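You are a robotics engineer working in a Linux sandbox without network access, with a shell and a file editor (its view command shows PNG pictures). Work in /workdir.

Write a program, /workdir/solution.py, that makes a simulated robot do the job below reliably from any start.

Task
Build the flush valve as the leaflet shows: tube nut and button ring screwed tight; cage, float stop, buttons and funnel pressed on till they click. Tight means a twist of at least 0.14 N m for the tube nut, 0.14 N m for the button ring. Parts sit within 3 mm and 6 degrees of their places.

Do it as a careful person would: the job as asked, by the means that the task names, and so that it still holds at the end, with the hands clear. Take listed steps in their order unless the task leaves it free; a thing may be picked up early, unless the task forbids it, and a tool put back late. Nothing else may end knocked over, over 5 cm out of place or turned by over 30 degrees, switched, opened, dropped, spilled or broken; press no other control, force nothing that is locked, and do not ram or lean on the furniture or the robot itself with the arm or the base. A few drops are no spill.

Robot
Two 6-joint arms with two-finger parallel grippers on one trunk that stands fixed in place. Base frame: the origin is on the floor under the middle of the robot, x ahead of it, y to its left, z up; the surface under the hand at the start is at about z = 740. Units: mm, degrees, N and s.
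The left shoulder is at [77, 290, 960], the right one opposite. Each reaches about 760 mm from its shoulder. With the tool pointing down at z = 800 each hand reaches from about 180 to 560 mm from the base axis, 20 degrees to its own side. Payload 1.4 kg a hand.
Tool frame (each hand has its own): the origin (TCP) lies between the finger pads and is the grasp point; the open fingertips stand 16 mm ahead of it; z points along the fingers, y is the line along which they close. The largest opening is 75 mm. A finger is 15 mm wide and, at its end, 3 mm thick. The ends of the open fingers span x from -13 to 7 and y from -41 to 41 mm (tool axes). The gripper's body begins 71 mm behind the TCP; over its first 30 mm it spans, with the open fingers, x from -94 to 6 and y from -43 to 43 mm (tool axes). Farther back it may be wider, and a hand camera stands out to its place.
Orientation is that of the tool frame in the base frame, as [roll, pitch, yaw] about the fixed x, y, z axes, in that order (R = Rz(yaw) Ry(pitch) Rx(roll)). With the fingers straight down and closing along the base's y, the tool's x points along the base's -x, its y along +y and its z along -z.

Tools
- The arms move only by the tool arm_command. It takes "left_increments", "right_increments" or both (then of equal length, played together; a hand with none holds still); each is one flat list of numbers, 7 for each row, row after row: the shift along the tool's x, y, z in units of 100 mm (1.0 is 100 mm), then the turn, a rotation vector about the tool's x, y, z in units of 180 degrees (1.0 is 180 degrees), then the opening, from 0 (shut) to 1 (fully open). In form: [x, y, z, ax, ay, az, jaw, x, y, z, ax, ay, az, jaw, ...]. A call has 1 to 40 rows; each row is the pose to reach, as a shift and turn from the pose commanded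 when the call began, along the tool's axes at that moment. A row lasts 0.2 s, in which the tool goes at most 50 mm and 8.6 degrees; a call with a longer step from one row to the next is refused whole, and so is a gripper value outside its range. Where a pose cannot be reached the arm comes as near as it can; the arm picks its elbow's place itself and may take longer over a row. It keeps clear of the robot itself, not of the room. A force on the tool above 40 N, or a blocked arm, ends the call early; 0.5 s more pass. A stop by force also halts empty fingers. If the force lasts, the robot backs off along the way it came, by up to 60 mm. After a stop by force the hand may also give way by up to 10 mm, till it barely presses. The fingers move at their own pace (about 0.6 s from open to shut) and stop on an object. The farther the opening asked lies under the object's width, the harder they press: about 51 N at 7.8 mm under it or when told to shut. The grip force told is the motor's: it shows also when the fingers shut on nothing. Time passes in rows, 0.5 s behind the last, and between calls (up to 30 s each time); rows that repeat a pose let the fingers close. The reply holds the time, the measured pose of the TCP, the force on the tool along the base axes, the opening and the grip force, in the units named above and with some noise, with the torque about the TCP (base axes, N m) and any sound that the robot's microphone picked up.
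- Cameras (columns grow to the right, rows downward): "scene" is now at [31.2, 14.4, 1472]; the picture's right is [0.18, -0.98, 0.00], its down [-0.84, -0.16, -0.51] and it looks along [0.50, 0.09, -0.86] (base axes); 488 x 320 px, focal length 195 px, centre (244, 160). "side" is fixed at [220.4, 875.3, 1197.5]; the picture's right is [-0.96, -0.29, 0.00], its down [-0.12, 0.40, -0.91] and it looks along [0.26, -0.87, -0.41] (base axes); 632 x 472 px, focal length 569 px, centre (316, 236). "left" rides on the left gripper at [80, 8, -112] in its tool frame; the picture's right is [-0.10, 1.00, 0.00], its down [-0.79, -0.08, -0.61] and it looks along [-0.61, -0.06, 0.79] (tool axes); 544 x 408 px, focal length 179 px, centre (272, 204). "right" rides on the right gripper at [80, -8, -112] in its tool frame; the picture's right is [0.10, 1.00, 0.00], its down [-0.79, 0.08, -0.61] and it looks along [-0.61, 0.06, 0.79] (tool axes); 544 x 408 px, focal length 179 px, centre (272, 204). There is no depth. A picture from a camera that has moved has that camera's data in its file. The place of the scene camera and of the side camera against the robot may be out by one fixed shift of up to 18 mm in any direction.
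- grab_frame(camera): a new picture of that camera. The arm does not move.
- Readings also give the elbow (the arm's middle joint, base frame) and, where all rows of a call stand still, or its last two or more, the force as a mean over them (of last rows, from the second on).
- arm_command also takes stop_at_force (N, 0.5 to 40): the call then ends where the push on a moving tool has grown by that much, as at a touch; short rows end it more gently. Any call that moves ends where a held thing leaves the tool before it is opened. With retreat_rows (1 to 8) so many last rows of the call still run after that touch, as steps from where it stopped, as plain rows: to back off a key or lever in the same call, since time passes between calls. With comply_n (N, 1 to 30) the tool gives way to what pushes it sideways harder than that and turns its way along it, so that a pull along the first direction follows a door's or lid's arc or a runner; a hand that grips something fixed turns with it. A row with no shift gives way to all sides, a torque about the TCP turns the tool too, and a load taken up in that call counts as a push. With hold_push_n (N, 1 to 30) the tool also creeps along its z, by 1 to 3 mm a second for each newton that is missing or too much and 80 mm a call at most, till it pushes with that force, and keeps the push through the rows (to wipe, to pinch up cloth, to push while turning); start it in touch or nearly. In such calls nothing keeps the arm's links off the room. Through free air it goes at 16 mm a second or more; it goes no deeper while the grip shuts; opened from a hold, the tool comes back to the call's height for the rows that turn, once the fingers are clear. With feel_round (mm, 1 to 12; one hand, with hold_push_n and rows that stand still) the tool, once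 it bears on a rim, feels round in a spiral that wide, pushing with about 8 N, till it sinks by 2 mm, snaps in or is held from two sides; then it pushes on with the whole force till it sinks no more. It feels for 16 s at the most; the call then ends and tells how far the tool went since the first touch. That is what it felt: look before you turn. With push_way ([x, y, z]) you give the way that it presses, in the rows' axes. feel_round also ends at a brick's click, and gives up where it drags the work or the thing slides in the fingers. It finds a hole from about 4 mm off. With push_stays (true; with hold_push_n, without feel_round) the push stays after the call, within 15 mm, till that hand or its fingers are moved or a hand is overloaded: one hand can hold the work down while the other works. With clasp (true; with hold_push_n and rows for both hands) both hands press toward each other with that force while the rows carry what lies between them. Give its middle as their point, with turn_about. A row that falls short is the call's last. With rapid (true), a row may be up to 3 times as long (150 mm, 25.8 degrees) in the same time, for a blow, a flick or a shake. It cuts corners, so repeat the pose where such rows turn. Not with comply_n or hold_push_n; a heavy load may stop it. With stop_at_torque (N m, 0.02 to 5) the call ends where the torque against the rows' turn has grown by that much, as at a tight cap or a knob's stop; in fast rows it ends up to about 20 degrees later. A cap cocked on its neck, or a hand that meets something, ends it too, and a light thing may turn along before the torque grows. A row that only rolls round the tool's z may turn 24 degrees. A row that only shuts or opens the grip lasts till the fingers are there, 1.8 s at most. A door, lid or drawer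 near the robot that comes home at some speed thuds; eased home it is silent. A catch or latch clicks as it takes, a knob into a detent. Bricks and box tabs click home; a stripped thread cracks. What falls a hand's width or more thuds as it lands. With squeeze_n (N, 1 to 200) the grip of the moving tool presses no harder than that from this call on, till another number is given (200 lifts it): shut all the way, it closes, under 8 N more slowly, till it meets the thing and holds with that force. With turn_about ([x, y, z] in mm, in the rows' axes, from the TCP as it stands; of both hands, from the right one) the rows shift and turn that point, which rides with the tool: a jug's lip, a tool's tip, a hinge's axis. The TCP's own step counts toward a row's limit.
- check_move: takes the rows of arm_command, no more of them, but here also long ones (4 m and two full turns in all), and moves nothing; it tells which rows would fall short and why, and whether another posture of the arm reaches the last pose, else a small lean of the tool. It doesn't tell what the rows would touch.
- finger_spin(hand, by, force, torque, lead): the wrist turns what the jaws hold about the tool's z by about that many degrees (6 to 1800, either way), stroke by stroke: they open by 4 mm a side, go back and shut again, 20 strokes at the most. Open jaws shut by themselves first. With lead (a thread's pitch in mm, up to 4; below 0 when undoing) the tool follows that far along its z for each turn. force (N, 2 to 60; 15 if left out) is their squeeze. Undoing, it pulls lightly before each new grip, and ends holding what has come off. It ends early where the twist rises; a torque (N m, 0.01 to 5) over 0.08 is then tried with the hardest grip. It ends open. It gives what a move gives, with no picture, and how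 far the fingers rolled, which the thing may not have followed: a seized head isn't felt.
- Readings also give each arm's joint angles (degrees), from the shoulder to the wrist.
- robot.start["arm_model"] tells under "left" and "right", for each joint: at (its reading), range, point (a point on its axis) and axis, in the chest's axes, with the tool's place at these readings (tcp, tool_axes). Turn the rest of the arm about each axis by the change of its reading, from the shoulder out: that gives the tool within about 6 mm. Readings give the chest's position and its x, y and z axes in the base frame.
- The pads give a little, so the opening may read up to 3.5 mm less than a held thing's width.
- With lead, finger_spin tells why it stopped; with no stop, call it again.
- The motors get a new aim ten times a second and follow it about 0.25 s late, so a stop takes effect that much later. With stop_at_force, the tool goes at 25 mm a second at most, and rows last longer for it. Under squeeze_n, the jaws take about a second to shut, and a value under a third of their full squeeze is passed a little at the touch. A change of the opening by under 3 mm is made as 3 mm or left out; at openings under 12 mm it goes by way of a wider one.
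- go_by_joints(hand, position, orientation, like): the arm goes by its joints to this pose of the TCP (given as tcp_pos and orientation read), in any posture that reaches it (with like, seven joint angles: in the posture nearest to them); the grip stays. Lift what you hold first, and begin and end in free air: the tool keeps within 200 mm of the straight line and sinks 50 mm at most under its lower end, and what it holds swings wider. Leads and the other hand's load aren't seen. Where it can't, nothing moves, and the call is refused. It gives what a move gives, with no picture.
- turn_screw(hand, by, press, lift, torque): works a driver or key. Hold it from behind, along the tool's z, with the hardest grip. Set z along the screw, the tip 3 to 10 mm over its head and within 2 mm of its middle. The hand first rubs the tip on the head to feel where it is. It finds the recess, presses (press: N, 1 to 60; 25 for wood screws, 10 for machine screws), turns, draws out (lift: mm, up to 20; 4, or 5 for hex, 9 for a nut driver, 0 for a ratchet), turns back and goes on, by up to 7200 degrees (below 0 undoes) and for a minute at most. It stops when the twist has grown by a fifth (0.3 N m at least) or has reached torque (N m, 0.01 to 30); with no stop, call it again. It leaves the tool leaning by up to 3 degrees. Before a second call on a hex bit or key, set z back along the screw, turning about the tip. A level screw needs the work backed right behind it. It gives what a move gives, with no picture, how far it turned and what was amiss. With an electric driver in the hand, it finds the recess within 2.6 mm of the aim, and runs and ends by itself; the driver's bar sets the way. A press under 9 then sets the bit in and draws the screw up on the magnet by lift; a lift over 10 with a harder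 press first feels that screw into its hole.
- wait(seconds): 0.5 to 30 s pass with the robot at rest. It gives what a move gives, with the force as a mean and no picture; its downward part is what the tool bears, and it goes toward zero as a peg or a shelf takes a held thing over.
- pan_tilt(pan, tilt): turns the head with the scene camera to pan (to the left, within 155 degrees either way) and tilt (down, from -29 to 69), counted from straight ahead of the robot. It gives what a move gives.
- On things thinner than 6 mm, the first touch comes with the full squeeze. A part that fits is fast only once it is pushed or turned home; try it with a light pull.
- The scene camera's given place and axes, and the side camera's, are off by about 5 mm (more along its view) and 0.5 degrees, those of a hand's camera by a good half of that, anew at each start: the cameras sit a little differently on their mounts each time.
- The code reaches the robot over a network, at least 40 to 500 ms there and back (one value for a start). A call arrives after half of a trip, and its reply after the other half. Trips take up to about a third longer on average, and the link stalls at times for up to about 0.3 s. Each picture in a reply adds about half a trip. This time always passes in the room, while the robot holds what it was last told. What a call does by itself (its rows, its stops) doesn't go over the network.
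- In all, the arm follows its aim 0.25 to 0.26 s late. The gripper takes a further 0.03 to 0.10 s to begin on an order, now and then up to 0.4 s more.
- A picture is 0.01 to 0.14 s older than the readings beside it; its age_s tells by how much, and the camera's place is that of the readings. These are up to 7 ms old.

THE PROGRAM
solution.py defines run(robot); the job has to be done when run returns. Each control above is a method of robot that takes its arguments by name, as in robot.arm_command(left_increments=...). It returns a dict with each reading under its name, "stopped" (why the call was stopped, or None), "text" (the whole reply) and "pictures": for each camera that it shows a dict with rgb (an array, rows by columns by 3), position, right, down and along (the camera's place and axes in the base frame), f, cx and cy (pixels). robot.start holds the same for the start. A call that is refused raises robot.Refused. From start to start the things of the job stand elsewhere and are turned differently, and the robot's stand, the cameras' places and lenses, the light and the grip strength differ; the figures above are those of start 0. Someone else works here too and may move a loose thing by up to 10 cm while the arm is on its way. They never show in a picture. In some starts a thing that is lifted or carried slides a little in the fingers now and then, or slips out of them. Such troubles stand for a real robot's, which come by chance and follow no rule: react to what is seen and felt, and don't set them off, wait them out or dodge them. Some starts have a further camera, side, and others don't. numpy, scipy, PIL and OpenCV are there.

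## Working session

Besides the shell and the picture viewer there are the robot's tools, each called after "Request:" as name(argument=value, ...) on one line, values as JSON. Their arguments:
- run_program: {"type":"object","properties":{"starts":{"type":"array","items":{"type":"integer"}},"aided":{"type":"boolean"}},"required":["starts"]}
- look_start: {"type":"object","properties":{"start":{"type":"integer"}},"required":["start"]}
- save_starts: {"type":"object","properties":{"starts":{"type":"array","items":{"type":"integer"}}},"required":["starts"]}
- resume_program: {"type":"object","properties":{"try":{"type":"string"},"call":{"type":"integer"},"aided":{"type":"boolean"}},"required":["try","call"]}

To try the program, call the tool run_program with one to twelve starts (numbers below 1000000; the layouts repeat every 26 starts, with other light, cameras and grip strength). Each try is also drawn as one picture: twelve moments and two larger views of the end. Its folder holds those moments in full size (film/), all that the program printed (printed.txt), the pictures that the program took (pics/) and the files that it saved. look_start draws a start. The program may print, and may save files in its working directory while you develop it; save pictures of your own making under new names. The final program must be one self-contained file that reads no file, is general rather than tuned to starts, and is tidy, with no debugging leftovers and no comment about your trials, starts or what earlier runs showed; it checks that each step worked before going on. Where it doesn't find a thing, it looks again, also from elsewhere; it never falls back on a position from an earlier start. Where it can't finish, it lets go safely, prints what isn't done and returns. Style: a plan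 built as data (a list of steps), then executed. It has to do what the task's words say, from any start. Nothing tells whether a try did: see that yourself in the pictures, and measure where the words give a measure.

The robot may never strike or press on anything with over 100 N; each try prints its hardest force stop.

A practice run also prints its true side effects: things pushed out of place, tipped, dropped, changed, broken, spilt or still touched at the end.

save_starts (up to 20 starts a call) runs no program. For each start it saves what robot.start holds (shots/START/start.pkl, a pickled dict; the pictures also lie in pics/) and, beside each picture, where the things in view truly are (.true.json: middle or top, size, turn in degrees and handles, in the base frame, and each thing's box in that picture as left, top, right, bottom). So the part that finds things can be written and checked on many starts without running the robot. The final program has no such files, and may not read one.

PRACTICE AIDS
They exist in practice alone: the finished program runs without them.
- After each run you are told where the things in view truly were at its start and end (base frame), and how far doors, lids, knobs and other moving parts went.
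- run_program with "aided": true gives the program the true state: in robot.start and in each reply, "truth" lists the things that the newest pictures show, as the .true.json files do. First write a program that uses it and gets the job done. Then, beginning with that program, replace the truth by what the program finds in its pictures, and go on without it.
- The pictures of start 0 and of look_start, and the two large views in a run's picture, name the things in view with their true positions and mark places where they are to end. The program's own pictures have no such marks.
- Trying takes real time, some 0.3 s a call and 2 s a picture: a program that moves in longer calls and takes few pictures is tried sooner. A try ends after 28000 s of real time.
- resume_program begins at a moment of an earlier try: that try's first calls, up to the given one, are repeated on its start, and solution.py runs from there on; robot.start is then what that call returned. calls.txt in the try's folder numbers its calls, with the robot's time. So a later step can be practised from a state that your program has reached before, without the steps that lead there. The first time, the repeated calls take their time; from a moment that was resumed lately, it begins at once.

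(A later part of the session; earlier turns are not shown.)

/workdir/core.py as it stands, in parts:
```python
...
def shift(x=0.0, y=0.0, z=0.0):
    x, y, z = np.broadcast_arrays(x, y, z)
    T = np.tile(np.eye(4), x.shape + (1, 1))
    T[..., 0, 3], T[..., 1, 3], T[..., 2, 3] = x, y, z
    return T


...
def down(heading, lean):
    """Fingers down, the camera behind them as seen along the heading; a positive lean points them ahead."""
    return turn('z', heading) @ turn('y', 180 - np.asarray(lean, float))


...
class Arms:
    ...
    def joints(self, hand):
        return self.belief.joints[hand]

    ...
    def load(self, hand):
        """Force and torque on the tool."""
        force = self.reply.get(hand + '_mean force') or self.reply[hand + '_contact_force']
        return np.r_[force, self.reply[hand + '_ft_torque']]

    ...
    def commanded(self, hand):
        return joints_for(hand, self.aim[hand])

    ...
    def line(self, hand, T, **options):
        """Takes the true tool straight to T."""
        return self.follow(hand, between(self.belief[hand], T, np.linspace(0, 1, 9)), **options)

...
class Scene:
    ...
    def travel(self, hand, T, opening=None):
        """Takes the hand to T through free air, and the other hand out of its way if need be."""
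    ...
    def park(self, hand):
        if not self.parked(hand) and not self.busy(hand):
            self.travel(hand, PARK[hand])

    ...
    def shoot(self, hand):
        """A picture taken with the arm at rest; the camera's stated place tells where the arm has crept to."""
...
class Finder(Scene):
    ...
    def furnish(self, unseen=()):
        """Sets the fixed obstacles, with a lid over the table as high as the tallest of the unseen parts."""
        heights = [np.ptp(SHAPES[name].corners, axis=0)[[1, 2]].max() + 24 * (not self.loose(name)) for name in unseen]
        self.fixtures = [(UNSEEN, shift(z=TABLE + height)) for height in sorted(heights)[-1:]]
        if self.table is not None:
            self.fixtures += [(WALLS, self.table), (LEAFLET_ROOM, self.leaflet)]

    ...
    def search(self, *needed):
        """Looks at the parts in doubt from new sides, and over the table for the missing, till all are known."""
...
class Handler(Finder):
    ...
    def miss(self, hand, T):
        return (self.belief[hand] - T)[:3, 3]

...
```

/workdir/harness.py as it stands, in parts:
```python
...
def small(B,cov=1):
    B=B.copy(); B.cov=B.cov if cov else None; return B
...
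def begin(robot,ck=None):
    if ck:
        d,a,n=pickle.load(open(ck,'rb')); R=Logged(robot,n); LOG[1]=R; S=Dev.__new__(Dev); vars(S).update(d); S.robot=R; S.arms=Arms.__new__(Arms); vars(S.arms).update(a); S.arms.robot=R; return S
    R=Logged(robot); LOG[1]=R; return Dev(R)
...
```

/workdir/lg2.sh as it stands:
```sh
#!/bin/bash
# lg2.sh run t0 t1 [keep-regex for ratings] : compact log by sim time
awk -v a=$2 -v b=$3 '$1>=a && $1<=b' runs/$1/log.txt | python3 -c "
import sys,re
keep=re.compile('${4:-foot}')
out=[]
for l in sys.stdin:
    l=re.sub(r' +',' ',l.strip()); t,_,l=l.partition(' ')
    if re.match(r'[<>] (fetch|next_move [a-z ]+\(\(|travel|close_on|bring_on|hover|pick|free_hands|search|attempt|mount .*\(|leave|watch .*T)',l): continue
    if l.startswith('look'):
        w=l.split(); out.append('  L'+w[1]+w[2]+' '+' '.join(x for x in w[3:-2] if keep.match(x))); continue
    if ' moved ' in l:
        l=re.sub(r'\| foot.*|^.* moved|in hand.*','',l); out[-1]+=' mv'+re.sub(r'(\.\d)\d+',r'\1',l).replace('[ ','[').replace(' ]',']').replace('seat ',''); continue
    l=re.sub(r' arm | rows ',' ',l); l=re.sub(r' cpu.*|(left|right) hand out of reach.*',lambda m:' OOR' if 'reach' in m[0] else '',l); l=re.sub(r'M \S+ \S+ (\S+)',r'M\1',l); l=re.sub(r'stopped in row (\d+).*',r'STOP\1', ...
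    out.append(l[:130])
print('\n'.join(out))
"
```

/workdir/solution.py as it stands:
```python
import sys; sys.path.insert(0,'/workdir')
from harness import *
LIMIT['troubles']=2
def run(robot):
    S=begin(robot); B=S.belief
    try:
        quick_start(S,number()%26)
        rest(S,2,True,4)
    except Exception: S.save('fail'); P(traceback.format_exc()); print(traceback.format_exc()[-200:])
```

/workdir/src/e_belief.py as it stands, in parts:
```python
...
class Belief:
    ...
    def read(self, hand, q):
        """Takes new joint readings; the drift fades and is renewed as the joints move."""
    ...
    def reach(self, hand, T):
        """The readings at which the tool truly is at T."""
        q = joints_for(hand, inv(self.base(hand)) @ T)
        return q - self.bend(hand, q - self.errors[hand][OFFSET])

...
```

Request:
run_program(starts=[7,19,14,24,22,25], aided=true)

```text
start 7: the program ran to its end; ended at 191 s after 135 calls; force stops 0; side effects: none; picture: runs/026_start7/film.png
truly, at the start (base frame, mm): valve foot middle [547.0, 212.0, 790.0], turned -87.0 degrees; valve seal middle [368.0, 428.0, 747.0], turned 46.0 degrees; valve piston middle [472.0, -50.0, 774.0], turned 109.0 degrees; ring float middle [266.0, 348.0, 755.0], turned -66.0 degrees; overflow tube middle [564.0, -81.0, 807.0], turned -106.0 degrees; side float middle [386.0, -30.0, 754.0], turned -110.0 degrees; valve cover middle [403.0, -309.0, 755.0], turned 43.0 degrees; tube nut middle [318.0, 103.0, 747.0], turned 63.0 degrees; valve cage middle [422.0, 246.0, 768.0], turned 56.0 degrees; float stop middle [470.0, 107.0, 748.0], turned -67.0 degrees; button ring middle [285.0, -293.0, 747.0], turned 39.0 degrees; large flush button middle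 [364.0, 30.0, 749.0], turned 32.0 degrees; small flush button middle [299.0, -80.0, 747.0], turned 171.0 degrees; overflow funnel middle [391.0, -128.0, 753.0], turned -86.0 degrees
truly, at the end (base frame, mm): valve foot middle [280.0, 39.0, 790.0], turned 90.0 degrees; valve seal middle [280.0, 30.0, 763.0], turned 74.0 degrees; valve piston middle [472.0, -50.0, 774.0], turned 109.0 degrees; ring float middle [266.0, 348.0, 755.0], turned -66.0 degrees; overflow tube middle [564.0, -81.0, 807.0], turned -106.0 degrees; side float middle [386.0, -30.0, 754.0], turned -110.0 degrees; valve cover middle [403.0, -309.0, 755.0], turned 43.0 degrees; tube nut middle [304.0, 495.0, 747.0], turned -95.0 degrees; valve cage middle [422.0, 246.0, 768.0], turned 56.0 degrees; float stop middle [470.0, 107.0, 748.0], turned -67.0 degrees; button ring middle [285.0, -293.0, 747.0], turned 39.0 degrees; large flush button middle [364.0, 30.0, 749.0], turned 32.0 degrees; small flush button middle [299.0, -80.0, 747.0], turned 171.0 degrees; overflow funnel middle [391.0, -128.0, 753.0], turned -86.0 degrees; leaflet middle [716.0, 126.0, 873.0], turned -88.0 degrees
104 Trouble: stopped in row 1 (left hand): the held thing left the tool; the commanded pose is now the measured one
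136 Trouble: the seal has slipped out of the fingers
191 Trouble: the right hand does not get round the piston
]=='Trouble:' and (COUNT[0]>LIMIT['troubles'] or LOG[1].t>LIMIT['time']): raise Abort()
                                                                                    ^^^^^^^^^^^^^
harness.Abort

start 19: the program ran to its end; ended at 226 s after 170 calls; force stops 0; side effects: none; picture: runs/026_start19/film.png
truly, at the start (base frame, mm): valve foot middle [477.0, -118.0, 790.0], turned -130.0 degrees; valve seal middle [336.0, 152.0, 747.0], turned 126.0 degrees; valve piston middle [266.0, 315.0, 774.0], turned -119.0 degrees; ring float middle [268.0, 49.0, 755.0], turned -132.0 degrees; overflow tube middle [351.0, -290.0, 807.0], turned -104.0 degrees; side float middle [396.0, 37.0, 754.0], turned 128.0 degrees; valve cover middle [529.0, -403.0, 755.0], turned 84.0 degrees; tube nut middle [439.0, -280.0, 747.0], turned -47.0 degrees; valve cage middle [485.0, 256.0, 768.0], turned 144.0 degrees; float stop middle [276.0, -142.0, 748.0], turned 39.0 degrees; button ring middle [266.0, -366.0, 747.0], turned -33.0 degrees; large flush button middle [216.0, -232.0, 749.0], turned -5.0 degrees; small flush button middle [312.0, -44.0, 747.0], turned -51.0 degrees; overflow funnel middle [325.0, -231.0, 753.0], turned -176.0 degrees
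truly, at the end (base frame, mm): valve foot middle [356.0, -87.0, 790.0], turned -90.0 degrees; valve seal middle [357.0, -78.0, 763.0], turned 56.0 degrees; valve piston middle [356.0, -78.0, 804.0], turned 129.0 degrees; ring float middle [268.0, 49.0, 755.0], turned -132.0 degrees; overflow tube middle [351.0, -290.0, 807.0], turned -104.0 degrees; side float middle [277.0, 119.0, 754.0], turned -1.0 degrees; valve cover middle [529.0, -403.0, 755.0], turned 84.0 degrees; tube nut middle [439.0, -280.0, 747.0], turned -47.0 degrees; valve cage middle [485.0, 256.0, 768.0], turned 144.0 degrees; float stop middle [276.0, -142.0, 748.0], turned 39.0 degrees; button ring middle [266.0, -366.0, 747.0], turned -33.0 degrees; large flush button middle [216.0, -232.0, 749.0], turned -5.0 degrees; small flush button middle [243.0, 92.0, 747.0], turned -180.0 degrees; overflow funnel middle [325.0, -231.0, 753.0], turned -176.0 degrees
125 Trouble: stopped in row 1 (left hand): the held thing left the tool; the commanded pose is now the measured one
226 UNDONE [] calls 170 cpu 31

start 14: the program ran to its end; ended at 304 s after 171 calls; force stops 0; side effects: none; picture: runs/026_start14/film.png
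truly, at the start (base frame, mm): valve foot middle [517.0, 126.0, 790.0], turned 83.0 degrees; valve seal middle [488.0, 259.0, 747.0], turned 100.0 degrees; valve piston middle [569.0, 263.0, 774.0], turned 168.0 degrees; ring float middle [456.0, 400.0, 755.0], turned -151.0 degrees; overflow tube middle [552.0, -198.0, 807.0], turned -117.0 degrees; side float middle [699.0, 133.0, 754.0], turned -78.0 degrees; valve cover middle [573.0, -319.0, 755.0], turned 100.0 degrees; tube nut middle [452.0, -83.0, 747.0], turned 47.0 degrees; valve cage middle [668.0, 282.0, 768.0], turned -104.0 degrees; float stop middle [685.0, 77.0, 748.0], turned -128.0 degrees; button ring middle [465.0, -184.0, 747.0], turned -123.0 degrees; large flush button middle [618.0, 59.0, 749.0], turned 125.0 degrees; small flush button middle [451.0, -248.0, 747.0], turned -162.0 degrees; overflow funnel middle [709.0, -250.0, 753.0], turned -51.0 degrees
truly, at the end (base frame, mm): valve foot middle [433.0, 143.0, 790.0], turned 91.0 degrees; valve seal middle [432.0, 135.0, 763.0], turned -112.0 degrees; valve piston middle [433.0, 135.0, 804.0], turned -103.0 degrees; ring float middle [456.0, 400.0, 755.0], turned -151.0 degrees; overflow tube middle [552.0, -198.0, 807.0], turned -117.0 degrees; side float middle [699.0, 133.0, 754.0], turned -78.0 degrees; valve cover middle [573.0, -319.0, 755.0], turned 100.0 degrees; tube nut middle [452.0, -83.0, 747.0], turned 47.0 degrees; valve cage middle [668.0, 282.0, 768.0], turned -104.0 degrees; float stop middle [685.0, 77.0, 748.0], turned -128.0 degrees; button ring middle [465.0, -184.0, 747.0], turned -123.0 degrees; large flush button middle [618.0, 59.0, 749.0], turned 125.0 degrees; small flush button middle [451.0, -248.0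, 747.0], turned -162.0 degrees; overflow funnel middle [709.0, -250.0, 753.0], turned -51.0 degrees
58 Trouble: the seal has slipped out of the fingers
304 UNDONE [] calls 171 cpu 41

start 24: the program ran to its end; ended at 248 s after 150 calls; force stops 0; side effects: none; picture: runs/026_start24/film.png
truly, at the start (base frame, mm): valve foot middle [460.0, 34.0, 790.0], turned 83.0 degrees; valve seal middle [354.0, -2.0, 747.0], turned 45.0 degrees; valve piston middle [257.0, 457.0, 774.0], turned -146.0 degrees; ring float middle [532.0, 188.0, 755.0], turned -92.0 degrees; overflow tube middle [544.0, -76.0, 807.0], turned -115.0 degrees; side float middle [472.0, 286.0, 754.0], turned 115.0 degrees; valve cover middle [494.0, -355.0, 755.0], turned -48.0 degrees; tube nut middle [345.0, 128.0, 747.0], turned -126.0 degrees; valve cage middle [377.0, 256.0, 768.0], turned -134.0 degrees; float stop middle [459.0, 378.0, 748.0], turned 166.0 degrees; button ring middle [333.0, -154.0, 747.0], turned 53.0 degrees; large flush button middle [443.0, 168.0, 749.0], turned -139.0 degrees; small flush button middle [362.0, -235.0, 747.0], turned 129.0 degrees; overflow funnel middle [431.0, -215.0, 753.0], turned -64.0 degrees; leaflet middle [760.0, 157.0, 873.0], turned -94.0 degrees
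truly, at the end (base frame, mm): valve foot middle [325.0, -52.0, 790.0], turned -90.0 degrees; valve seal middle [325.0, -44.0, 763.0], turned 39.0 degrees; valve piston middle [257.0, 457.0, 774.0], turned -146.0 degrees; ring float middle [532.0, 188.0, 755.0], turned -92.0 degrees; overflow tube middle [544.0, -76.0, 807.0], turned -115.0 degrees; side float middle [472.0, 286.0, 754.0], turned 115.0 degrees; valve cover middle [494.0, -355.0, 755.0], turned -48.0 degrees; tube nut middle [345.0, 128.0, 747.0], turned -126.0 degrees; valve cage middle [371.0, 349.0, 769.0], turned -36.0 degrees; float stop middle [459.0, 378.0, 748.0], turned 166.0 degrees; button ring middle [363.0, -360.0, 747.0], turned 70.0 degrees; large flush button middle [443.0, 168.0, 749.0], turned -139.0 degrees; small flush button middle [362.0, -235.0, 747.0], turned 129.0 degrees; overflow funnel middle [431.0, -215.0, 753.0], turned -64.0 degrees; leaflet middle [760.0, 157.0, 873.0], turned -94.0 degrees
119 Trouble: the left hand does not get round the foot
200 Trouble: stopped in row 1 (left hand): the held thing left the tool; the commanded pose is now the measured one
248 Trouble: the seal has slipped out of the fingers
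]=='Trouble:' and (COUNT[0]>LIMIT['troubles'] or LOG[1].t>LIMIT['time']): raise Abort()
                                                                                    ^^^^^^^^^^^^^
harness.Abort

start 22: the program ran to its end; ended at 208 s after 168 calls; force stops 0; side effects: none; picture: runs/026_start22/film.png
truly, at the start (base frame, mm): valve foot middle [401.0, 263.0, 790.0], turned -68.0 degrees; valve seal middle [547.0, 265.0, 747.0], turned 16.0 degrees; valve piston middle [627.0, 259.0, 774.0], turned -148.0 degrees; ring float middle [576.0, 396.0, 755.0], turned 17.0 degrees; overflow tube middle [518.0, -11.0, 807.0], turned -69.0 degrees; side float middle [559.0, 464.0, 754.0], turned -34.0 degrees; valve cover middle [517.0, -334.0, 755.0], turned -76.0 degrees; tube nut middle [550.0, 76.0, 747.0], turned -71.0 degrees; valve cage middle [734.0, 363.0, 768.0], turned 157.0 degrees; float stop middle [406.0, 403.0, 748.0], turned -173.0 degrees; button ring middle [439.0, -138.0, 747.0], turned 153.0 degrees; large flush button middle [446.0, 58.0, 749.0], turned 40.0 degrees; small flush button middle [504.0, -187.0, 747.0], turned -176.0 degrees; overflow funnel middle [666.0, 140.0, 753.0], turned -106.0 degrees
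truly, at the end (base frame, mm): valve foot middle [369.0, 113.0, 790.0], turned 90.0 degrees; valve seal middle [369.0, 104.0, 763.0], turned -36.0 degrees; valve piston middle [369.0, 104.0, 804.0], turned 170.0 degrees; ring float middle [576.0, 396.0, 755.0], turned 17.0 degrees; overflow tube middle [518.0, -11.0, 807.0], turned -69.0 degrees; side float middle [559.0, 464.0, 754.0], turned -34.0 degrees; valve cover middle [517.0, -334.0, 755.0], turned -76.0 degrees; tube nut middle [550.0, 76.0, 747.0], turned -71.0 degrees; valve cage middle [734.0, 363.0, 768.0], turned 157.0 degrees; float stop middle [406.0, 403.0, 748.0], turned -173.0 degrees; button ring middle [439.0, -138.0, 747.0], turned 153.0 degrees; large flush button middle [455.0, 361.0, 749.0], turned 1.0 degrees; small flush button middle [504.0, -187.0, 747.0], turned -176.0 degrees; overflow funnel middle [666.0, 140.0, 753.0], turned -106.0 degrees
208 UNDONE [] calls 168 cpu 30

start 25: the program ran to its end; ended at 318 s after 182 calls; force stops 0; side effects: none; picture: runs/026_start25/film.png
truly, at the start (base frame, mm): valve foot middle [599.0, -11.0, 790.0], turned 89.0 degrees; valve seal middle [434.0, 299.0, 747.0], turned -153.0 degrees; valve piston middle [389.0, 517.0, 774.0], turned -38.0 degrees; ring float middle [329.0, 19.0, 755.0], turned -179.0 degrees; overflow tube middle [568.0, -173.0, 807.0], turned -72.0 degrees; side float middle [545.0, 192.0, 754.0], turned -127.0 degrees; valve cover middle [436.0, 16.0, 755.0], turned 61.0 degrees; tube nut middle [333.0, 169.0, 747.0], turned 129.0 degrees; valve cage middle [559.0, 405.0, 768.0], turned -171.0 degrees; float stop middle [402.0, 149.0, 748.0], turned -5.0 degrees; button ring middle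 [303.0, -115.0, 747.0], turned 37.0 degrees; large flush button middle [580.0, -283.0, 749.0], turned -111.0 degrees; small flush button middle [452.0, -111.0, 747.0], turned -177.0 degrees; overflow funnel middle [351.0, -208.0, 753.0], turned -77.0 degrees
truly, at the end (base frame, mm): valve foot middle [325.0, -56.0, 790.0], turned -89.0 degrees; valve seal middle [325.0, -48.0, 763.0], turned -140.0 degrees; valve piston middle [325.0, -47.0, 804.0], turned 157.0 degrees; ring float middle [289.0, 135.0, 755.0], turned 65.0 degrees; overflow tube middle [568.0, -173.0, 807.0], turned -72.0 degrees; side float middle [545.0, 192.0, 754.0], turned -127.0 degrees; valve cover middle [366.0, -357.0, 755.0], turned 0.0 degrees; tube nut middle [333.0, 169.0, 747.0], turned 129.0 degrees; valve cage middle [559.0, 405.0, 768.0], turned -171.0 degrees; float stop middle [402.0, 149.0, 748.0], turned -5.0 degrees; button ring middle [320.0, -478.0, 747.0], turned 0.0 degrees; large flush button middle [580.0, -283.0, 749.0], turned -111.0 degrees; small flush button middle [452.0, -111.0, 747.0], turned -177.0 degrees; overflow funnel middle [351.0, -208.0, 753.0], turned -77.0 degrees
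318 UNDONE [] calls 182 cpu 45
```

```bash
cd /workdir && for s in 7 19 14 24 22 25; do echo == $s; awk '/> close_on (left|right) seal/{f=1} /> (leave|lose)|> close_on (left|right) [^s]/{f=0} f' runs/026_start$s/log.txt | grep -E "#[0-9]+ arm|Trouble" | sed -E 's/.*#[0-9]+ arm (.) rows ([0-9]+) (\{[^}]*\})? *[-0-9.]+ [-0-9.]+ ([0-9.]+) F.*jaw ([0-9.]+) ([-0-9.]+) ?(.{0,7}).*/\1\4:\5,\6\7/; s/.*Trouble.*/TROUBLE/' | tr '\n' ' '; echo; done; ./lg2.sh 026_start7 172 191 'pion' | cut -c1-120; ./lg2.sh 026_start24 100 119 'foot' | cut -c1-120
```

```text
== 7
l764.9:31.1,0.1  l764.8:31.1,0.1  l764.6:25.1,0.1  l764.6:17.5,53.2stopped TROUBLE l764.6:17.5,52.9  l764.7:27.5,0.0  l798.3:27.5,0.1  l798.6:30.5,0.0  l784.5:30.5,0.0  l763.6:30.5,0.0  l763.1:24.5,0.0  l762.7:17.7,1.4  l790.0:17.7,1.1  l850.6:17.7,1.8  r793.6:75.0,0.0  l841.5:17.7,0.9  l840.2:17.7,0.8  l831.3:17.5,0.3  TROUBLE l829.8:24.5,0.0  l829.7:17.6,0.1  l829.0:24.6,0.0  l829.0:17.4,4.4  l782.4:27.4,0.1  l781.3:27.4,0.0  l780.9:24.4,0.0  l780.7:17.7,1.9  l780.3:17.5,0.9  
== 19
l761.5:31.0,0.0  l761.1:25.1,0.1  l761.0:17.2,57.6stopped TROUBLE l761.2:17.2,57.7  l761.1:27.1,0.0  l795.1:27.1,0.1  l795.6:31.2,0.1  l786.1:31.2,0.0  l766.7:31.2,0.1  l765.0:31.2,0.0  l764.7:25.2,0.1  l764.9:16.9,49.2  l792.6:16.9,49.4  r842.7:18.1,0.0  r1000.6:18.1,0.1  l854.6:16.9,49.5  r908.5:18.1,0.0  l843.8:17.2,51.2  l833.5:17.7,54.0  l826.0:17.7,53.3  l820.5:17.7,53.9  l808.8:17.7,53.3  l796.6:17.7,53.5  l783.8:17.7,53.5  
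== 14
l763.9:31.4,0.0  l762.9:31.4,0.1  l762.8:25.4,0.1  l762.1:17.5,1.3  l789.8:17.5,0.8  l788.3:17.5,0.2  TROUBLE l787.8:25.4,0.1  l786.7:17.5,0.1  l786.7:25.4,0.2  l786.8:17.5,0.2  l786.9:25.4,0.0  l786.9:16.5,0.0  l765.2:31.4,0.2  l766.4:31.4,0.1  l770.7:31.4,0.0  l767.4:31.4,0.1  l767.7:25.1,0.1  l768.3:18.2,0.1  l768.2:25.1,0.0  l768.4:17.2,0.8  l794.5:17.2,0.5  l857.0:17.5,1.1  r916.9:74.9,0.1  l845.1:17.5,1.2  l832.6:17.5,1.2  l825.6:17.5,1.0  l820.0:17.5,1.3  l808.8:17.5,1.6  l795.3:17.5,1.4  l784.2:16.5,57.2  
== 24
l767.9:31.2,0.2  l766.5:25.3,0.1  l766.3:18.3,0.1  l766.4:25.3,0.0  l766.4:17.4,1.2  l794.7:17.6,1.7  l789.5:17.6,1.9  l770.5:17.6,1.8  l764.0:17.4,1.2  l764.3:17.4,0.6  l764.5:27.5,0.1  l797.8:27.5,0.1  r999.4:68.0,0.1  r786.9:68.0,0.1  l762.8:31.2,0.2  l762.5:25.3,0.1  l762.5:17.6,57.6stopped TROUBLE l762.6:17.6,57.5  l762.6:26.6,0.0  l796.2:26.6,0.0  l998.9:26.6,0.0  r884.2:30.8,0.0  r788.0:30.8,0.0  r779.0:30.8,0.1  r766.8:30.8,0.1  r765.4:30.8,0.0  r765.5:24.6,0.0  r765.5:17.8,1.2  r793.7:17.8,0.6  r848.6:17.8,0.5  l769.9:26.6,0.1  r836.5:17.8,0.9  r836.8:17.8,1.1  r829.0:17.6,0.0  TROUBLE TROUBLE TROUBLE TROUBLE TROUBLE 
== 22
l761.1:31.2,0.2  l760.8:31.2,0.1  l760.8:25.2,0.0  l760.8:17.2,9.2  l786.3:17.2,9.4  l849.3:17.2,9.2  r910.5:75.0,0.0  l836.5:17.2,8.5  l835.4:17.2,9.0  l836.7:17.2,9.2  l826.0:17.6,48.4  l819.1:17.6,48.1  l814.6:17.6,47.4  l802.0:17.6,47.8  l789.0:17.6,48.3  l777.3:17.6,48.3  
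== 25
l761.0:31.1,0.1  l761.1:24.8,0.1  l761.0:17.8,0.1  l761.0:24.8,0.0  l761.0:17.0,0.8  l789.4:17.0,1.9  r846.7:18.1,0.0  r1002.1:18.1,0.1  l852.8:17.0,2.3  r960.8:18.1,0.1  l842.2:17.0,2.4  l840.7:17.0,2.1  l836.7:17.0,1.7  l826.1:17.4,4.5  l823.9:17.4,3.1  l812.6:17.4,3.4  l799.9:17.4,3.5  l786.2:17.4,3.5  
#121 l 3 280.0 32.1 850.1 F -1 0 -2 M-0.01 jaw 26.5 0.0
#122 l 14 204.6 447.9 1002.7 F 1 0 0 M0.03 jaw 26.5 0.0
#123 r 1 {sq: 200} 202.7 -461.4 999.4 F -0 0 -1 M-0.04 jaw 34.2 0.0
#124 r 21 468.6 -37.6 839.4 F 1 -0 1 M0.03 jaw 34.2 0.1
  Lr#126 pion:70 mv [0. -0. -0.] 
#127 r 5 465.9 -38.1 801.0 F 6 5 -0 M-0.01 jaw 34.2 0.0
  Lr#129 pion:83 mv [0. -0. -0.] 
#130 r 2 469.8 -37.2 801.5 F -2 -3 -0 M0.02 jaw 34.2 0.0
  Lr#131 pion:80 mv [0. -0. -0.] 
#132 r 2 467.7 -40.3 797.8 F -1 -1 -0 M0.02 jaw 34.2 0.0
  Lr#133 pion:80 mv [0. -0. -0.] 
#134 r 2 468.6 -40.4 796.7 F 2 3 -0 M-0.02 jaw 34.2 0.0
  Lr#135 pion:81 mv [0. -0. -0.] 
PRINT Trouble: the right hand does not get round the piston
== checkpoint fail call 135
Traceback (most recent call last):
#56 l 26 461.3 17.4 856.3 F 10 -4 0 M-0.04 jaw 22.4 0.0
  Ll#58 foot:71 mv [-0. -0.1 0.] 
#59 l 2 462.9 16.1 854.0 F 2 -1 0 M0.01 jaw 22.4 0.0
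#60 l 6 464.1 15.6 800.4 F -0 -1 1 M-0.01 jaw 22.4 0.1
  Ll#62 foot:73 mv [-0. -0. 0.] 
#63 l 2 461.1 16.4 793.9 F 1 -1 -1 M-0.02 jaw 22.4 0.0
  Ll#65 foot:76 mv [0. -0. 0.] 
#66 l 2 463.3 14.1 800.6 F -2 1 -1 M0.03 jaw 22.4 0.0
  Ll#68 foot:73 mv [-0. -0. 0.] 
#69 l 2 459.3 15.1 793.8 F -6 5 0 M-0.06 jaw 22.4 0.0
  Ll#71 foot:76 mv [0. -0. -0.] 
PRINT Trouble: the left hand does not get round the foot
> prepare
> move foot (T(325,-45,740;yaw -90 tilt 0))
< next_move (left,G(h50 l-5),-30.00,T(325,-45,740;yaw -90 tilt 0),True)
> seize left foot G(h50 l-5) -30.00
```

```bash
cd /workdir && ls runs/026_start24 | head -20; sed -n 60,64p runs/026_start24/calls.txt | cut -c1-300; ls *.pkl; ls runs/*/*.pkl | grep -v ck_ | grep -v shots | grep -v tour | head -20; python3 - <<'E'
import re,glob,collections
for pat in ('023','025','026'):
  for f in sorted(glob.glob('runs/%s_*/log.txt'%pat)):
    L=open(f).read().split('\n'); c=collections.Counter()
    for i,l in enumerate(L):
        m=re.search(r'> close_on (\w+)',l)
        if m:
            n=0
            for k in L[i+1:i+30]:
                if 'squeeze' in k or 'Trouble' in k: break
                n+=' arm ' in k
            c[m[1][0],n]+=1
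    print(f[5:-8],{h:[c[h,n] for n in (1,2,3,4)] for h in 'lr'})
E
```

```text
calls.txt
ck_fail.pkl
ck_foot.pkl
film
film.png
log.txt
ov
pics
printed.txt
solution.py
60 110.6 s arm_command
61 111.0 s grab_frame
62 111.5 s grab_frame
63 113.3 s arm_command
64 113.7 s grab_frame
fit.pkl
probe.pkl
runs/008_start0/cams.pkl
runs/008_start10/cams.pkl
runs/008_start3/cams.pkl
runs/008_start8/cams.pkl
runs/010_start5/dyn.pkl
runs/011_start22/close.pkl
runs/011_start5/close.pkl
runs/020_start25/trail.pkl
runs/020_start3/trail.pkl
runs/020_start7/trail.pkl
runs/024_start0/probe.pkl
runs/024_start1/probe.pkl
runs/024_start2/probe.pkl
023_start14 {'l': [13, 7, 6, 3], 'r': [1, 0, 1, 0]}
023_start19 {'l': [16, 9, 8, 4], 'r': [3, 3, 0, 2]}
023_start22 {'l': [16, 9, 3, 4], 'r': [2, 2, 0, 0]}
023_start25 {'l': [16, 8, 3, 5], 'r': [1, 0, 3, 2]}
023_start7 {'l': [19, 11, 3, 2], 'r': [5, 2, 1, 3]}
023_start8 {'l': [2, 0, 3, 1], 'r': [13, 7, 9, 2]}
025_start14 {'l': [1, 1, 0, 1], 'r': [0, 0, 0, 0]}
025_start19 {'l': [1, 3, 0, 0], 'r': [0, 1, 0, 1]}
025_start22 {'l': [0, 2, 1, 0], 'r': [0, 0, 0, 0]}
025_start24 {'l': [2, 1, 1, 1], 'r': [1, 0, 0, 0]}
025_start25 {'l': [1, 3, 0, 0], 'r': [2, 0, 0, 1]}
025_start7 {'l': [1, 1, 1, 0], 'r': [0, 0, 1, 0]}
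026_start14 {'l': [1, 1, 0, 2], 'r': [0, 0, 0, 0]}
026_start19 {'l': [1, 3, 0, 0], 'r': [0, 1, 1, 0]}
026_start22 {'l': [1, 3, 0, 0], 'r': [0, 0, 0, 0]}
026_start24 {'l': [3, 0, 0, 1], 'r': [1, 1, 0, 0]}
026_start25 {'l': [1, 0, 2, 0], 'r': [2, 0, 0, 1]}
026_start7 {'l': [2, 3, 0, 0], 'r': [0, 0, 0, 1]}
```

```bash
cd /workdir && cat > exp_small.py <<'E'
import sys; sys.path.insert(0,'/workdir')
from harness import *
def run(robot):
    S=begin(robot); B=S.belief; A=S.arms; S.furnish(SHAPES); rng=np.random.default_rng(1); D=[]
    for h in SIDE: S.park(h)
    for h,s in SIDE.items():
        for x,y,hd,ln in [(462,16,-30,-5),(330,60,-90,10),(400,330,20,10)]:
            T=shift(x,y*s,915)@down(hd*s,ln); S.travel(h,shift(z=35)@T)
            for k in range(21):
                if k%3==0 and k: T=shift(*rng.normal(0,1.5,3))@T
                if k==12: T=shift(z=-11)@T
                if k==15: T=shift(z=11)@T
                c0,q0=A.commanded(h),A.joints(h); goal=B.reach(h,T)
                A.line(h,T,mm=8); q1=A.joints(h); t1=S.robot.t
                S.shoot(h)
                D.append(dict(h=h,k=k,c0=c0,q0=q0,goal=goal,c1=A.commanded(h),q1=q1,q2=A.joints(h),miss=S.miss(h,T)))
        S.park(h)
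    pickle.dump(D,open('small.pkl','wb'))
E
cp exp_small.py solution.py
```

```text
(no output)
```

Request:
run_program(starts=[7,19,24,25], aided=true)

```text
start 7: the program crashed; ended at 6 s after 3 calls; force stops 0; side effects: none; picture: runs/027_start7/film.png
truly, at the start (base frame, mm): valve foot middle [547.0, 212.0, 790.0], turned -87.0 degrees; valve seal middle [368.0, 428.0, 747.0], turned 46.0 degrees; valve piston middle [472.0, -50.0, 774.0], turned 109.0 degrees; ring float middle [266.0, 348.0, 755.0], turned -66.0 degrees; overflow tube middle [564.0, -81.0, 807.0], turned -106.0 degrees; side float middle [386.0, -30.0, 754.0], turned -110.0 degrees; valve cover middle [403.0, -309.0, 755.0], turned 43.0 degrees; tube nut middle [318.0, 103.0, 747.0], turned 63.0 degrees; valve cage middle [422.0, 246.0, 768.0], turned 56.0 degrees; float stop middle [470.0, 107.0, 748.0], turned -67.0 degrees; button ring middle [285.0, -293.0, 747.0], turned 39.0 degrees; large flush button middle [364.0, 30.0, 749.0], turned 32.0 degrees; small flush button middle [299.0, -80.0, 747.0], turned 171.0 degrees; overflow funnel middle [391.0, -128.0, 753.0], turned -86.0 degrees
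truly, at the end (base frame, mm): valve foot middle [547.0, 212.0, 790.0], turned -87.0 degrees; valve seal middle [368.0, 428.0, 747.0], turned 46.0 degrees; valve piston middle [472.0, -50.0, 774.0], turned 109.0 degrees; ring float middle [266.0, 348.0, 755.0], turned -66.0 degrees; overflow tube middle [564.0, -81.0, 807.0], turned -106.0 degrees; side float middle [386.0, -30.0, 754.0], turned -110.0 degrees; valve cover middle [403.0, -309.0, 755.0], turned 43.0 degrees; tube nut middle [318.0, 103.0, 747.0], turned 63.0 degrees; valve cage middle [422.0, 246.0, 768.0], turned 56.0 degrees; float stop middle [470.0, 107.0, 748.0], turned -67.0 degrees; button ring middle [285.0, -293.0, 747.0], turned 39.0 degrees; large flush button middle [364.0, 30.0, 749.0], turned 32.0 degrees; small flush button middle [299.0, -80.0, 747.0], turned 171.0 degrees; overflow funnel middle [391.0, -128.0, 753.0], turned -86.0 degrees
Traceback (most recent call last):
  File "solution.py", line 8, in run
    T=shift(x,y*s,915)@down(hd*s,ln); S.travel(h,shift(z=35)@T)
                                      ~~~~~~~~^^^^^^^^^^^^^^^^^
  File "/workdir/harness.py", line 40, in g
    t=time.process_time(); P('>',n,*map(short,a)); r=f(self,*a,**k)
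                                                     ~^^^^^^^^^^^^^
  File "/workdir/core.py", line 1283, in travel
    arms.sweep(hand, way)
    ~~~~~~~~~~^^^^^^^^^^^
  File "/workdir/core.py", line 1086, in sweep
    raise NoWay('the %s hand falls short on its way' % hand)
core.NoWay: the left hand falls short on its way

start 19: the program ran to its end; ended at 262 s after 308 calls; force stops 0; side effects: none; picture: runs/027_start19/film.png
truly, at the start (base frame, mm): valve foot middle [477.0, -118.0, 790.0], turned -130.0 degrees; valve seal middle [336.0, 152.0, 747.0], turned 126.0 degrees; valve piston middle [266.0, 315.0, 774.0], turned -119.0 degrees; ring float middle [268.0, 49.0, 755.0], turned -132.0 degrees; overflow tube middle [351.0, -290.0, 807.0], turned -104.0 degrees; side float middle [396.0, 37.0, 754.0], turned 128.0 degrees; valve cover middle [529.0, -403.0, 755.0], turned 84.0 degrees; tube nut middle [439.0, -280.0, 747.0], turned -47.0 degrees; valve cage middle [485.0, 256.0, 768.0], turned 144.0 degrees; float stop middle [276.0, -142.0, 748.0], turned 39.0 degrees; button ring middle [266.0, -366.0, 747.0], turned -33.0 degrees; large flush button middle [216.0, -232.0, 749.0], turned -5.0 degrees; small flush button middle [312.0, -44.0, 747.0], turned -51.0 degrees; overflow funnel middle [325.0, -231.0, 753.0], turned -176.0 degrees
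truly, at the end (base frame, mm): valve foot middle [477.0, -118.0, 790.0], turned -130.0 degrees; valve seal middle [336.0, 152.0, 747.0], turned 126.0 degrees; valve piston middle [266.0, 315.0, 774.0], turned -119.0 degrees; ring float middle [268.0, 49.0, 755.0], turned -132.0 degrees; overflow tube middle [351.0, -290.0, 807.0], turned -104.0 degrees; side float middle [396.0, 37.0, 754.0], turned 128.0 degrees; valve cover middle [529.0, -403.0, 755.0], turned 84.0 degrees; tube nut middle [439.0, -280.0, 747.0], turned -47.0 degrees; valve cage middle [485.0, 256.0, 768.0], turned 144.0 degrees; float stop middle [276.0, -142.0, 748.0], turned 39.0 degrees; button ring middle [266.0, -366.0, 747.0], turned -33.0 degrees; large flush button middle [216.0, -232.0, 749.0], turned -5.0 degrees; small flush button middle [312.0, -44.0, 747.0], turned -51.0 degrees; overflow funnel middle [325.0, -231.0, 753.0], turned -176.0 degrees

start 24: the program ran to its end; ended at 379 s after 321 calls; force stops 0; side effects: none; picture: runs/027_start24/film.png
truly, at the start (base frame, mm): valve foot middle [460.0, 34.0, 790.0], turned 83.0 degrees; valve seal middle [354.0, -2.0, 747.0], turned 45.0 degrees; valve piston middle [257.0, 457.0, 774.0], turned -146.0 degrees; ring float middle [532.0, 188.0, 755.0], turned -92.0 degrees; overflow tube middle [544.0, -76.0, 807.0], turned -115.0 degrees; side float middle [472.0, 286.0, 754.0], turned 115.0 degrees; valve cover middle [494.0, -355.0, 755.0], turned -48.0 degrees; tube nut middle [345.0, 128.0, 747.0], turned -126.0 degrees; valve cage middle [377.0, 256.0, 768.0], turned -134.0 degrees; float stop middle [459.0, 378.0, 748.0], turned 166.0 degrees; button ring middle [333.0, -154.0, 747.0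], turned 53.0 degrees; large flush button middle [443.0, 168.0, 749.0], turned -139.0 degrees; small flush button middle [362.0, -235.0, 747.0], turned 129.0 degrees; overflow funnel middle [431.0, -215.0, 753.0], turned -64.0 degrees; leaflet middle [760.0, 157.0, 873.0], turned -94.0 degrees
truly, at the end (base frame, mm): valve foot middle [460.0, 27.0, 790.0], turned 77.0 degrees; valve seal middle [354.0, -2.0, 747.0], turned 45.0 degrees; valve piston middle [257.0, 457.0, 774.0], turned -146.0 degrees; ring float middle [532.0, 188.0, 755.0], turned -92.0 degrees; overflow tube middle [544.0, -76.0, 807.0], turned -115.0 degrees; side float middle [472.0, 286.0, 754.0], turned 115.0 degrees; valve cover middle [494.0, -355.0, 755.0], turned -48.0 degrees; tube nut middle [345.0, 128.0, 747.0], turned -126.0 degrees; valve cage middle [377.0, 256.0, 768.0], turned -134.0 degrees; float stop middle [459.0, 378.0, 748.0], turned 166.0 degrees; button ring middle [333.0, -154.0, 747.0], turned 53.0 degrees; large flush button middle [443.0, 168.0, 749.0], turned -139.0 degrees; small flush button middle [362.0, -235.0, 747.0], turned 129.0 degrees; overflow funnel middle [431.0, -215.0, 753.0], turned -64.0 degrees

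start 25: the program crashed; ended at 8 s after 3 calls; force stops 0; side effects: none; picture: runs/027_start25/film.png
truly, at the start (base frame, mm): valve foot middle [599.0, -11.0, 790.0], turned 89.0 degrees; valve seal middle [434.0, 299.0, 747.0], turned -153.0 degrees; valve piston middle [389.0, 517.0, 774.0], turned -38.0 degrees; ring float middle [329.0, 19.0, 755.0], turned -179.0 degrees; overflow tube middle [568.0, -173.0, 807.0], turned -72.0 degrees; side float middle [545.0, 192.0, 754.0], turned -127.0 degrees; valve cover middle [436.0, 16.0, 755.0], turned 61.0 degrees; tube nut middle [333.0, 169.0, 747.0], turned 129.0 degrees; valve cage middle [559.0, 405.0, 768.0], turned -171.0 degrees; float stop middle [402.0, 149.0, 748.0], turned -5.0 degrees; button ring middle [303.0, -115.0, 747.0], turned 37.0 degrees; large flush button middle [580.0, -283.0, 749.0], turned -111.0 degrees; small flush button middle [452.0, -111.0, 747.0], turned -177.0 degrees; overflow funnel middle [351.0, -208.0, 753.0], turned -77.0 degrees
truly, at the end (base frame, mm): valve foot middle [599.0, -11.0, 790.0], turned 89.0 degrees; valve seal middle [434.0, 299.0, 747.0], turned -153.0 degrees; valve piston middle [389.0, 517.0, 774.0], turned -38.0 degrees; ring float middle [329.0, 19.0, 755.0], turned -179.0 degrees; overflow tube middle [568.0, -173.0, 807.0], turned -72.0 degrees; side float middle [545.0, 192.0, 754.0], turned -127.0 degrees; valve cover middle [436.0, 16.0, 755.0], turned 61.0 degrees; tube nut middle [333.0, 169.0, 747.0], turned 129.0 degrees; valve cage middle [559.0, 405.0, 768.0], turned -171.0 degrees; float stop middle [402.0, 149.0, 748.0], turned -5.0 degrees; button ring middle [303.0, -115.0, 747.0], turned 37.0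 degrees; large flush button middle [580.0, -283.0, 749.0], turned -111.0 degrees; small flush button middle [452.0, -111.0, 747.0], turned -177.0 degrees; overflow funnel middle [351.0, -208.0, 753.0], turned -77.0 degrees; leaflet middle [819.0, 85.0, 873.0], turned -87.0 degrees
Traceback (most recent call last):
  File "solution.py", line 8, in run
    T=shift(x,y*s,915)@down(hd*s,ln); S.travel(h,shift(z=35)@T)
                                      ~~~~~~~~^^^^^^^^^^^^^^^^^
  File "/workdir/harness.py", line 40, in g
    t=time.process_time(); P('>',n,*map(short,a)); r=f(self,*a,**k)
                                                     ~^^^^^^^^^^^^^
  File "/workdir/core.py", line 1283, in travel
    arms.sweep(hand, way)
    ~~~~~~~~~~^^^^^^^^^^^
  File "/workdir/core.py", line 1086, in sweep
    raise NoWay('the %s hand falls short on its way' % hand)
core.NoWay: the left hand falls short on its way
```

```bash
cd /workdir && cat runs/027_start7/log.txt | cut -c1-330 | tail -8; grep -h "out of reach" runs/02[3567]_*/log.txt | sed -E 's/.*out of reach//' | cut -c1-140 | sed -E 's/[0-9]+/N/g' | sort | uniq -c | sort -rn | head; cat > t34.py <<'E'
from harness import *
for st in (19,24):
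    D=pickle.load(open('runs/027_start%d/small.pkl'%st,'rb'))
    for h in SIDE:
        d=[x for x in D if x['h']==h]
        M=np.array([norm(x['miss']) for x in d]).reshape(3,21); print(st,h); print(M.round(1))
        E=np.array([x['c1']-x['q2'] for x in d]).reshape(3,21,6)
        for p in range(3): print('   lag range',np.percentile(E[p],5,axis=0).round(2),np.percentile(E[p],95,axis=0).round(2))
        print('   creep',np.percentile([abs(x['q2']-x['q1']) for x in d],[50,90],axis=0).round(2).tolist())
E
python3 t34.py
```

```text
   0.0 > park left
   0.0 > travel left T(200,450,1000;yaw -160 tilt 180)
   2.5     #1 arm l rows 8  202.7 452.4 1001.9 F 2 -1 -2 M 0.11 -0.07 0.07 jaw 75.0 0.0  
   2.5 > park right
   2.5 > travel right T(200,-450,1000;yaw 160 tilt 180)
   4.2     #2 arm r rows 5  201.5 -450.0 998.6 F 2 -0 1 M -0.08 0.02 -0.01 jaw 75.0 0.2  
   4.2 > travel left T(462,16,950;yaw 150 tilt 175)
   5.8     #3 arm l rows 17  353.7 390.0 1014.4 F -2 0 0 M 0.03 -0.04 -0.03 jaw 75.0 0.1  left hand out of reach, approached as far as the arm can: row 5 (row 5: joint 4 at its end (1 is at the shoulder); short by 11.0 mm and 1.0 degrees)
     71 , approached as far as the arm can: row N (row N: the arm would meet the other arm; short by N.N mm and N.N degrees)
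     52 , approached as far as the arm can: row N (row N: the arm would meet the robot's body; short by N.N mm and N.N degrees)
      5 , approached as far as the arm can: row N (row N: joint N at its end (N is at the shoulder); short by N.N mm and N.N degrees)
      3 , approached as far as the arm can: row N (row N: the arm can't take that pose from this posture; short by N.N mm and N.N degrees)
19 left
[[61.3 72.  71.3 60.6 76.4 57.4 65.9 62.  63.  68.1 61.1 63.9 57.9 61.8 59.9 74.4 70.5 64.  64.6 65.2 61.3]
 [ 9.8  1.3  1.   0.6  0.9  0.2  0.8  0.7  0.7  0.8  0.8  0.4  1.1  0.1  0.5  1.9  0.7  1.1  1.3  0.6  0.7]
 [ 0.4  1.   0.9  0.8  2.   0.5  1.4  0.5  0.7  0.2  0.3  0.6  3.   1.6  1.1  0.4  0.7  0.6  0.3  0.4  0.6]]
   lag range [-0.07  0.67 -5.66  7.93 -0.09 -0.13] [ 0.17  2.29 -1.55  9.64  0.03  0.21]
   lag range [-0.07 -0.4  -0.66 -0.46 -0.3  -0.12] [0.38 0.56 0.32 0.56 0.16 0.57]
   lag range [-0.25 -0.47 -0.34 -0.2  -0.09 -0.31] [0.16 0.46 0.25 0.24 0.39 0.28]
   creep [[0.08, 0.11, 0.15, 0.08, 0.04, 0.1], [0.2, 0.75, 1.72, 0.82, 0.1, 0.23]]
19 right
[[64.3 56.3 37.8 41.6 32.9 42.8 37.5 43.6 48.8 61.3 39.5 65.8 51.8 47.2 38.  43.8 49.7 62.6 49.3 57.4 43.8]
 [ 7.2  0.7  1.6  1.1  1.1  0.4  1.8  0.6  0.7  2.3  2.3  1.3  1.6  0.4  1.1  1.5  1.2  0.7  0.4  0.6  0.1]
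 [ 3.2  1.7  0.7  0.5  1.6  0.8  0.7  2.2  0.6  0.6  0.5  0.9  1.1  0.6  0.8  1.1  1.6  1.1  1.   0.7  1.3]]
   lag range [-0.07 -1.46 -3.63 -1.4  -0.21 -0.23] [0.18 1.39 2.69 1.98 0.22 0.22]
   lag range [-0.2  -0.5  -0.52 -0.57 -0.24 -0.22] [0.22 0.44 0.48 0.23 0.11 0.23]
   lag range [-0.14 -0.41 -0.44 -0.37 -0.21 -0.18] [0.35 0.44 0.31 0.36 0.28 0.26]
   creep [[0.03, 0.06, 0.11, 0.07, 0.06, 0.04], [0.11, 0.8, 1.63, 0.84, 0.13, 0.12]]
24 left
[[57.1 88.  67.4 79.4 79.1 70.3 73.6 70.5 66.2 82.5 69.9 57.9 79.6 77.6 59.9 81.9 72.2 72.5 73.3 71.7 78.2]
 [ 5.7  3.   0.7  1.3  0.4  0.5  0.7  0.3  0.9  0.5  1.1  0.6  1.3  1.1  1.2  0.5  0.7  1.1  0.3  0.7  0.6]
 [ 1.   1.   0.9  0.9  1.3  1.4  0.7  1.3  0.6  0.2  1.5  0.6  1.9  2.4  2.4  1.9  1.7  0.6  1.7  1.2  1.7]]
   lag range [-0.07 -0.51 -5.08 11.97 -0.19 -0.16] [ 0.06  1.92 -3.98 13.01  0.08  0.15]
   lag range [-0.02 -0.41 -0.78 -0.27 -0.23  0.02] [0.39 0.42 0.11 0.56 0.12 0.46]
   lag range [-0.17 -0.64 -0.31 -0.27 -0.06 -0.28] [0.14 0.19 0.34 0.25 0.31 0.21]
   creep [[0.11, 0.1, 0.21, 0.1, 0.04, 0.1], [0.17, 0.61, 1.16, 0.61, 0.09, 0.18]]
24 right
[[51.9 36.3 51.3 46.3 49.1 46.1 48.5 44.7 32.3 46.2 58.6 54.5 49.6 35.1 44.9 47.1 45.2 47.3 49.3 41.3 52.2]
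 [ 3.   1.4  0.5  0.9  0.6  0.9  1.5  0.4  1.1  1.8  1.3  1.7  1.4  3.1  1.5  2.2  2.5  2.1  1.7  1.2  1.3]
 [ 2.3  1.3  1.4  1.3  1.2  0.6  1.5  2.   1.1  1.2  1.   1.5  1.6  0.8  0.7  2.1  2.2  1.6  0.7  1.   1.5]]
   lag range [-0.19 -1.37 -1.68 -0.88 -0.19 -0.17] [0.07 0.39 2.41 1.02 0.12 0.17]
   lag range [-0.28 -0.51 -0.47 -0.4  -0.43 -0.23] [0.17 0.38 0.48 0.19 0.24 0.2 ]
   lag range [-0.2  -0.31 -0.23 -0.62 -0.19 -0.32] [0.13 0.46 0.46 0.24 0.32 0.19]
   creep [[0.04, 0.05, 0.09, 0.1, 0.05, 0.04], [0.09, 0.78, 1.57, 0.83, 0.11, 0.11]]
```

```bash
cd /workdir && cat > t35.py <<'E'
from harness import *
from scipy.optimize import minimize
SEQ=[]
for f in glob.glob('runs/02[78]_start*/small.pkl'):
    D=pickle.load(open(f,'rb'))
    for i in range(0,len(D),21):
        d=D[i:i+21]
        if np.median([norm(x['miss']) for x in d])<8: SEQ.append(d)
print(len(SEQ))
for d in SEQ[:2]:
  for j in (1,2):
    print('j',j,' '.join('%+.2f/%+.2f(%+.2f)'%(x['c1'][j]-x['c0'][j],x['q2'][j]-x['q0'][j],x['c1'][j]-x['q2'][j]) for x in d[1:]))
def err(F,g,soft,j):
    E=[]
    for d in SEQ:
        x=d[0]; s=np.tanh((x['q2'][j]-x['q0'][j])/.2); b=x['c1'][j]-x['q2'][j]-F*s
        for x in d[1:]:
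            lag=x['c1'][j]-b-x['q0'][j]
            pred=np.clip(lag/F*soft/(1+(abs(lag/F*soft))**4)**.25,-1,1)*F
            e=(x['c1'][j]-b-pred)-x['q2'][j]; E.append(e); b+=g*e
    return np.array(E)
for j in range(6):
    cur=np.array([x['goal'][j]-x['q2'][j] for d in SEQ for x in d[1:]])
    r=min((minimize(lambda p:np.mean(err(*p,j)**2),[F,.5,.8],method='Nelder-Mead') for F in (.15,.5)),key=lambda r:r.fun)
    print(j,'now %.3f'%cur.std(),'fit %.3f'%r.fun**.5,r.x.round(2))
E
python3 t35.py
```

```text
8
j 1 +0.19/+0.17(+0.31) +0.02/+0.04(+0.29) -0.44/-0.03(-0.12) -0.24/-0.09(-0.27) -0.06/-0.01(-0.32) -0.52/-0.35(-0.48) -0.09/-0.20(-0.37) +0.32/-0.03(-0.02) -0.18/+0.04(-0.24) -0.20/-0.03(-0.41) -0.13/-0.20(-0.33) +0.84/+0.11(+0.39) +0.36/+0.38(+0.38) -0.19/+0.14(+0.05) +0.12/-0.06(+0.23) +0.19/+0.01(+0.42) +0.16/+0.04(+0.53) +0.42/+0.55(+0.40) -0.41/-0.05(+0.04) -0.19/-0.02(-0.12)
j 2 -1.21/-0.34(-0.74) -0.58/-0.68(-0.64) +0.50/+0.02(-0.16) +0.31/+0.24(-0.09) +0.02/+0.02(-0.10) +0.22/+0.08(+0.04) +0.13/+0.20(-0.03) -0.16/+0.14(-0.33) +0.21/-0.01(-0.11) +0.20/-0.02(+0.11) +0.21/+0.45(-0.13) +1.77/+1.90(-0.26) -0.28/-0.04(-0.50) -0.15/-0.15(-0.50) -2.85/-2.57(-0.78) -0.18/-0.14(-0.82) -0.04/-0.16(-0.71) -0.54/-0.70(-0.54) +0.33/+0.13(-0.35) +0.06/+0.06(-0.35)
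j 1 -0.35/-0.02(-0.28) -0.20/+0.00(-0.49) -0.45/-0.29(-0.65) -0.04/-0.41(-0.28) +0.77/+0.18(+0.32) +0.30/+0.45(+0.17) -0.50/-0.09(-0.23) -0.18/+0.00(-0.41) -0.20/-0.02(-0.58) -0.14/-0.43(-0.30) +0.68/+0.33(+0.05) +0.71/+0.57(+0.19) +0.05/+0.29(-0.05) -0.59/-0.12(-0.52) -0.65/-0.53(-0.64) +0.07/-0.34(-0.23) +0.73/+0.30(+0.19) -0.37/-0.01(-0.17) -0.23/-0.02(-0.38) -0.15/-0.10(-0.44)
j 2 +0.18/+0.24(+0.17) -0.13/+0.01(+0.03) +0.20/+0.05(+0.18) +0.12/+0.44(-0.15) -0.56/-0.40(-0.31) +0.41/+0.11(-0.01) +0.16/+0.29(-0.14) -0.31/-0.25(-0.21) +0.27/+0.03(+0.03) +0.18/+0.19(+0.02) -0.11/-0.01(-0.07) +1.97/+1.54(+0.37) +0.33/+0.56(+0.14) -0.43/+0.02(-0.31) -2.52/-2.70(-0.13) +0.51/+0.47(-0.09) -0.33/-0.20(-0.21) +0.65/+0.09(+0.34) +0.39/+0.44(+0.29) -0.16/+0.22(-0.09)
0 now 0.087 fit 0.080 [0.13 0.39 0.61]
1 now 0.157 fit 0.114 [0.4  0.41 0.83]
2 now 0.212 fit 0.180 [0.27 0.36 0.57]
3 now 0.179 fit 0.156 [0.31 0.21 0.51]
4 now 0.131 fit 0.109 [0.17 0.35 0.58]
5 now 0.140 fit 0.109 [0.19 0.18 0.61]
```

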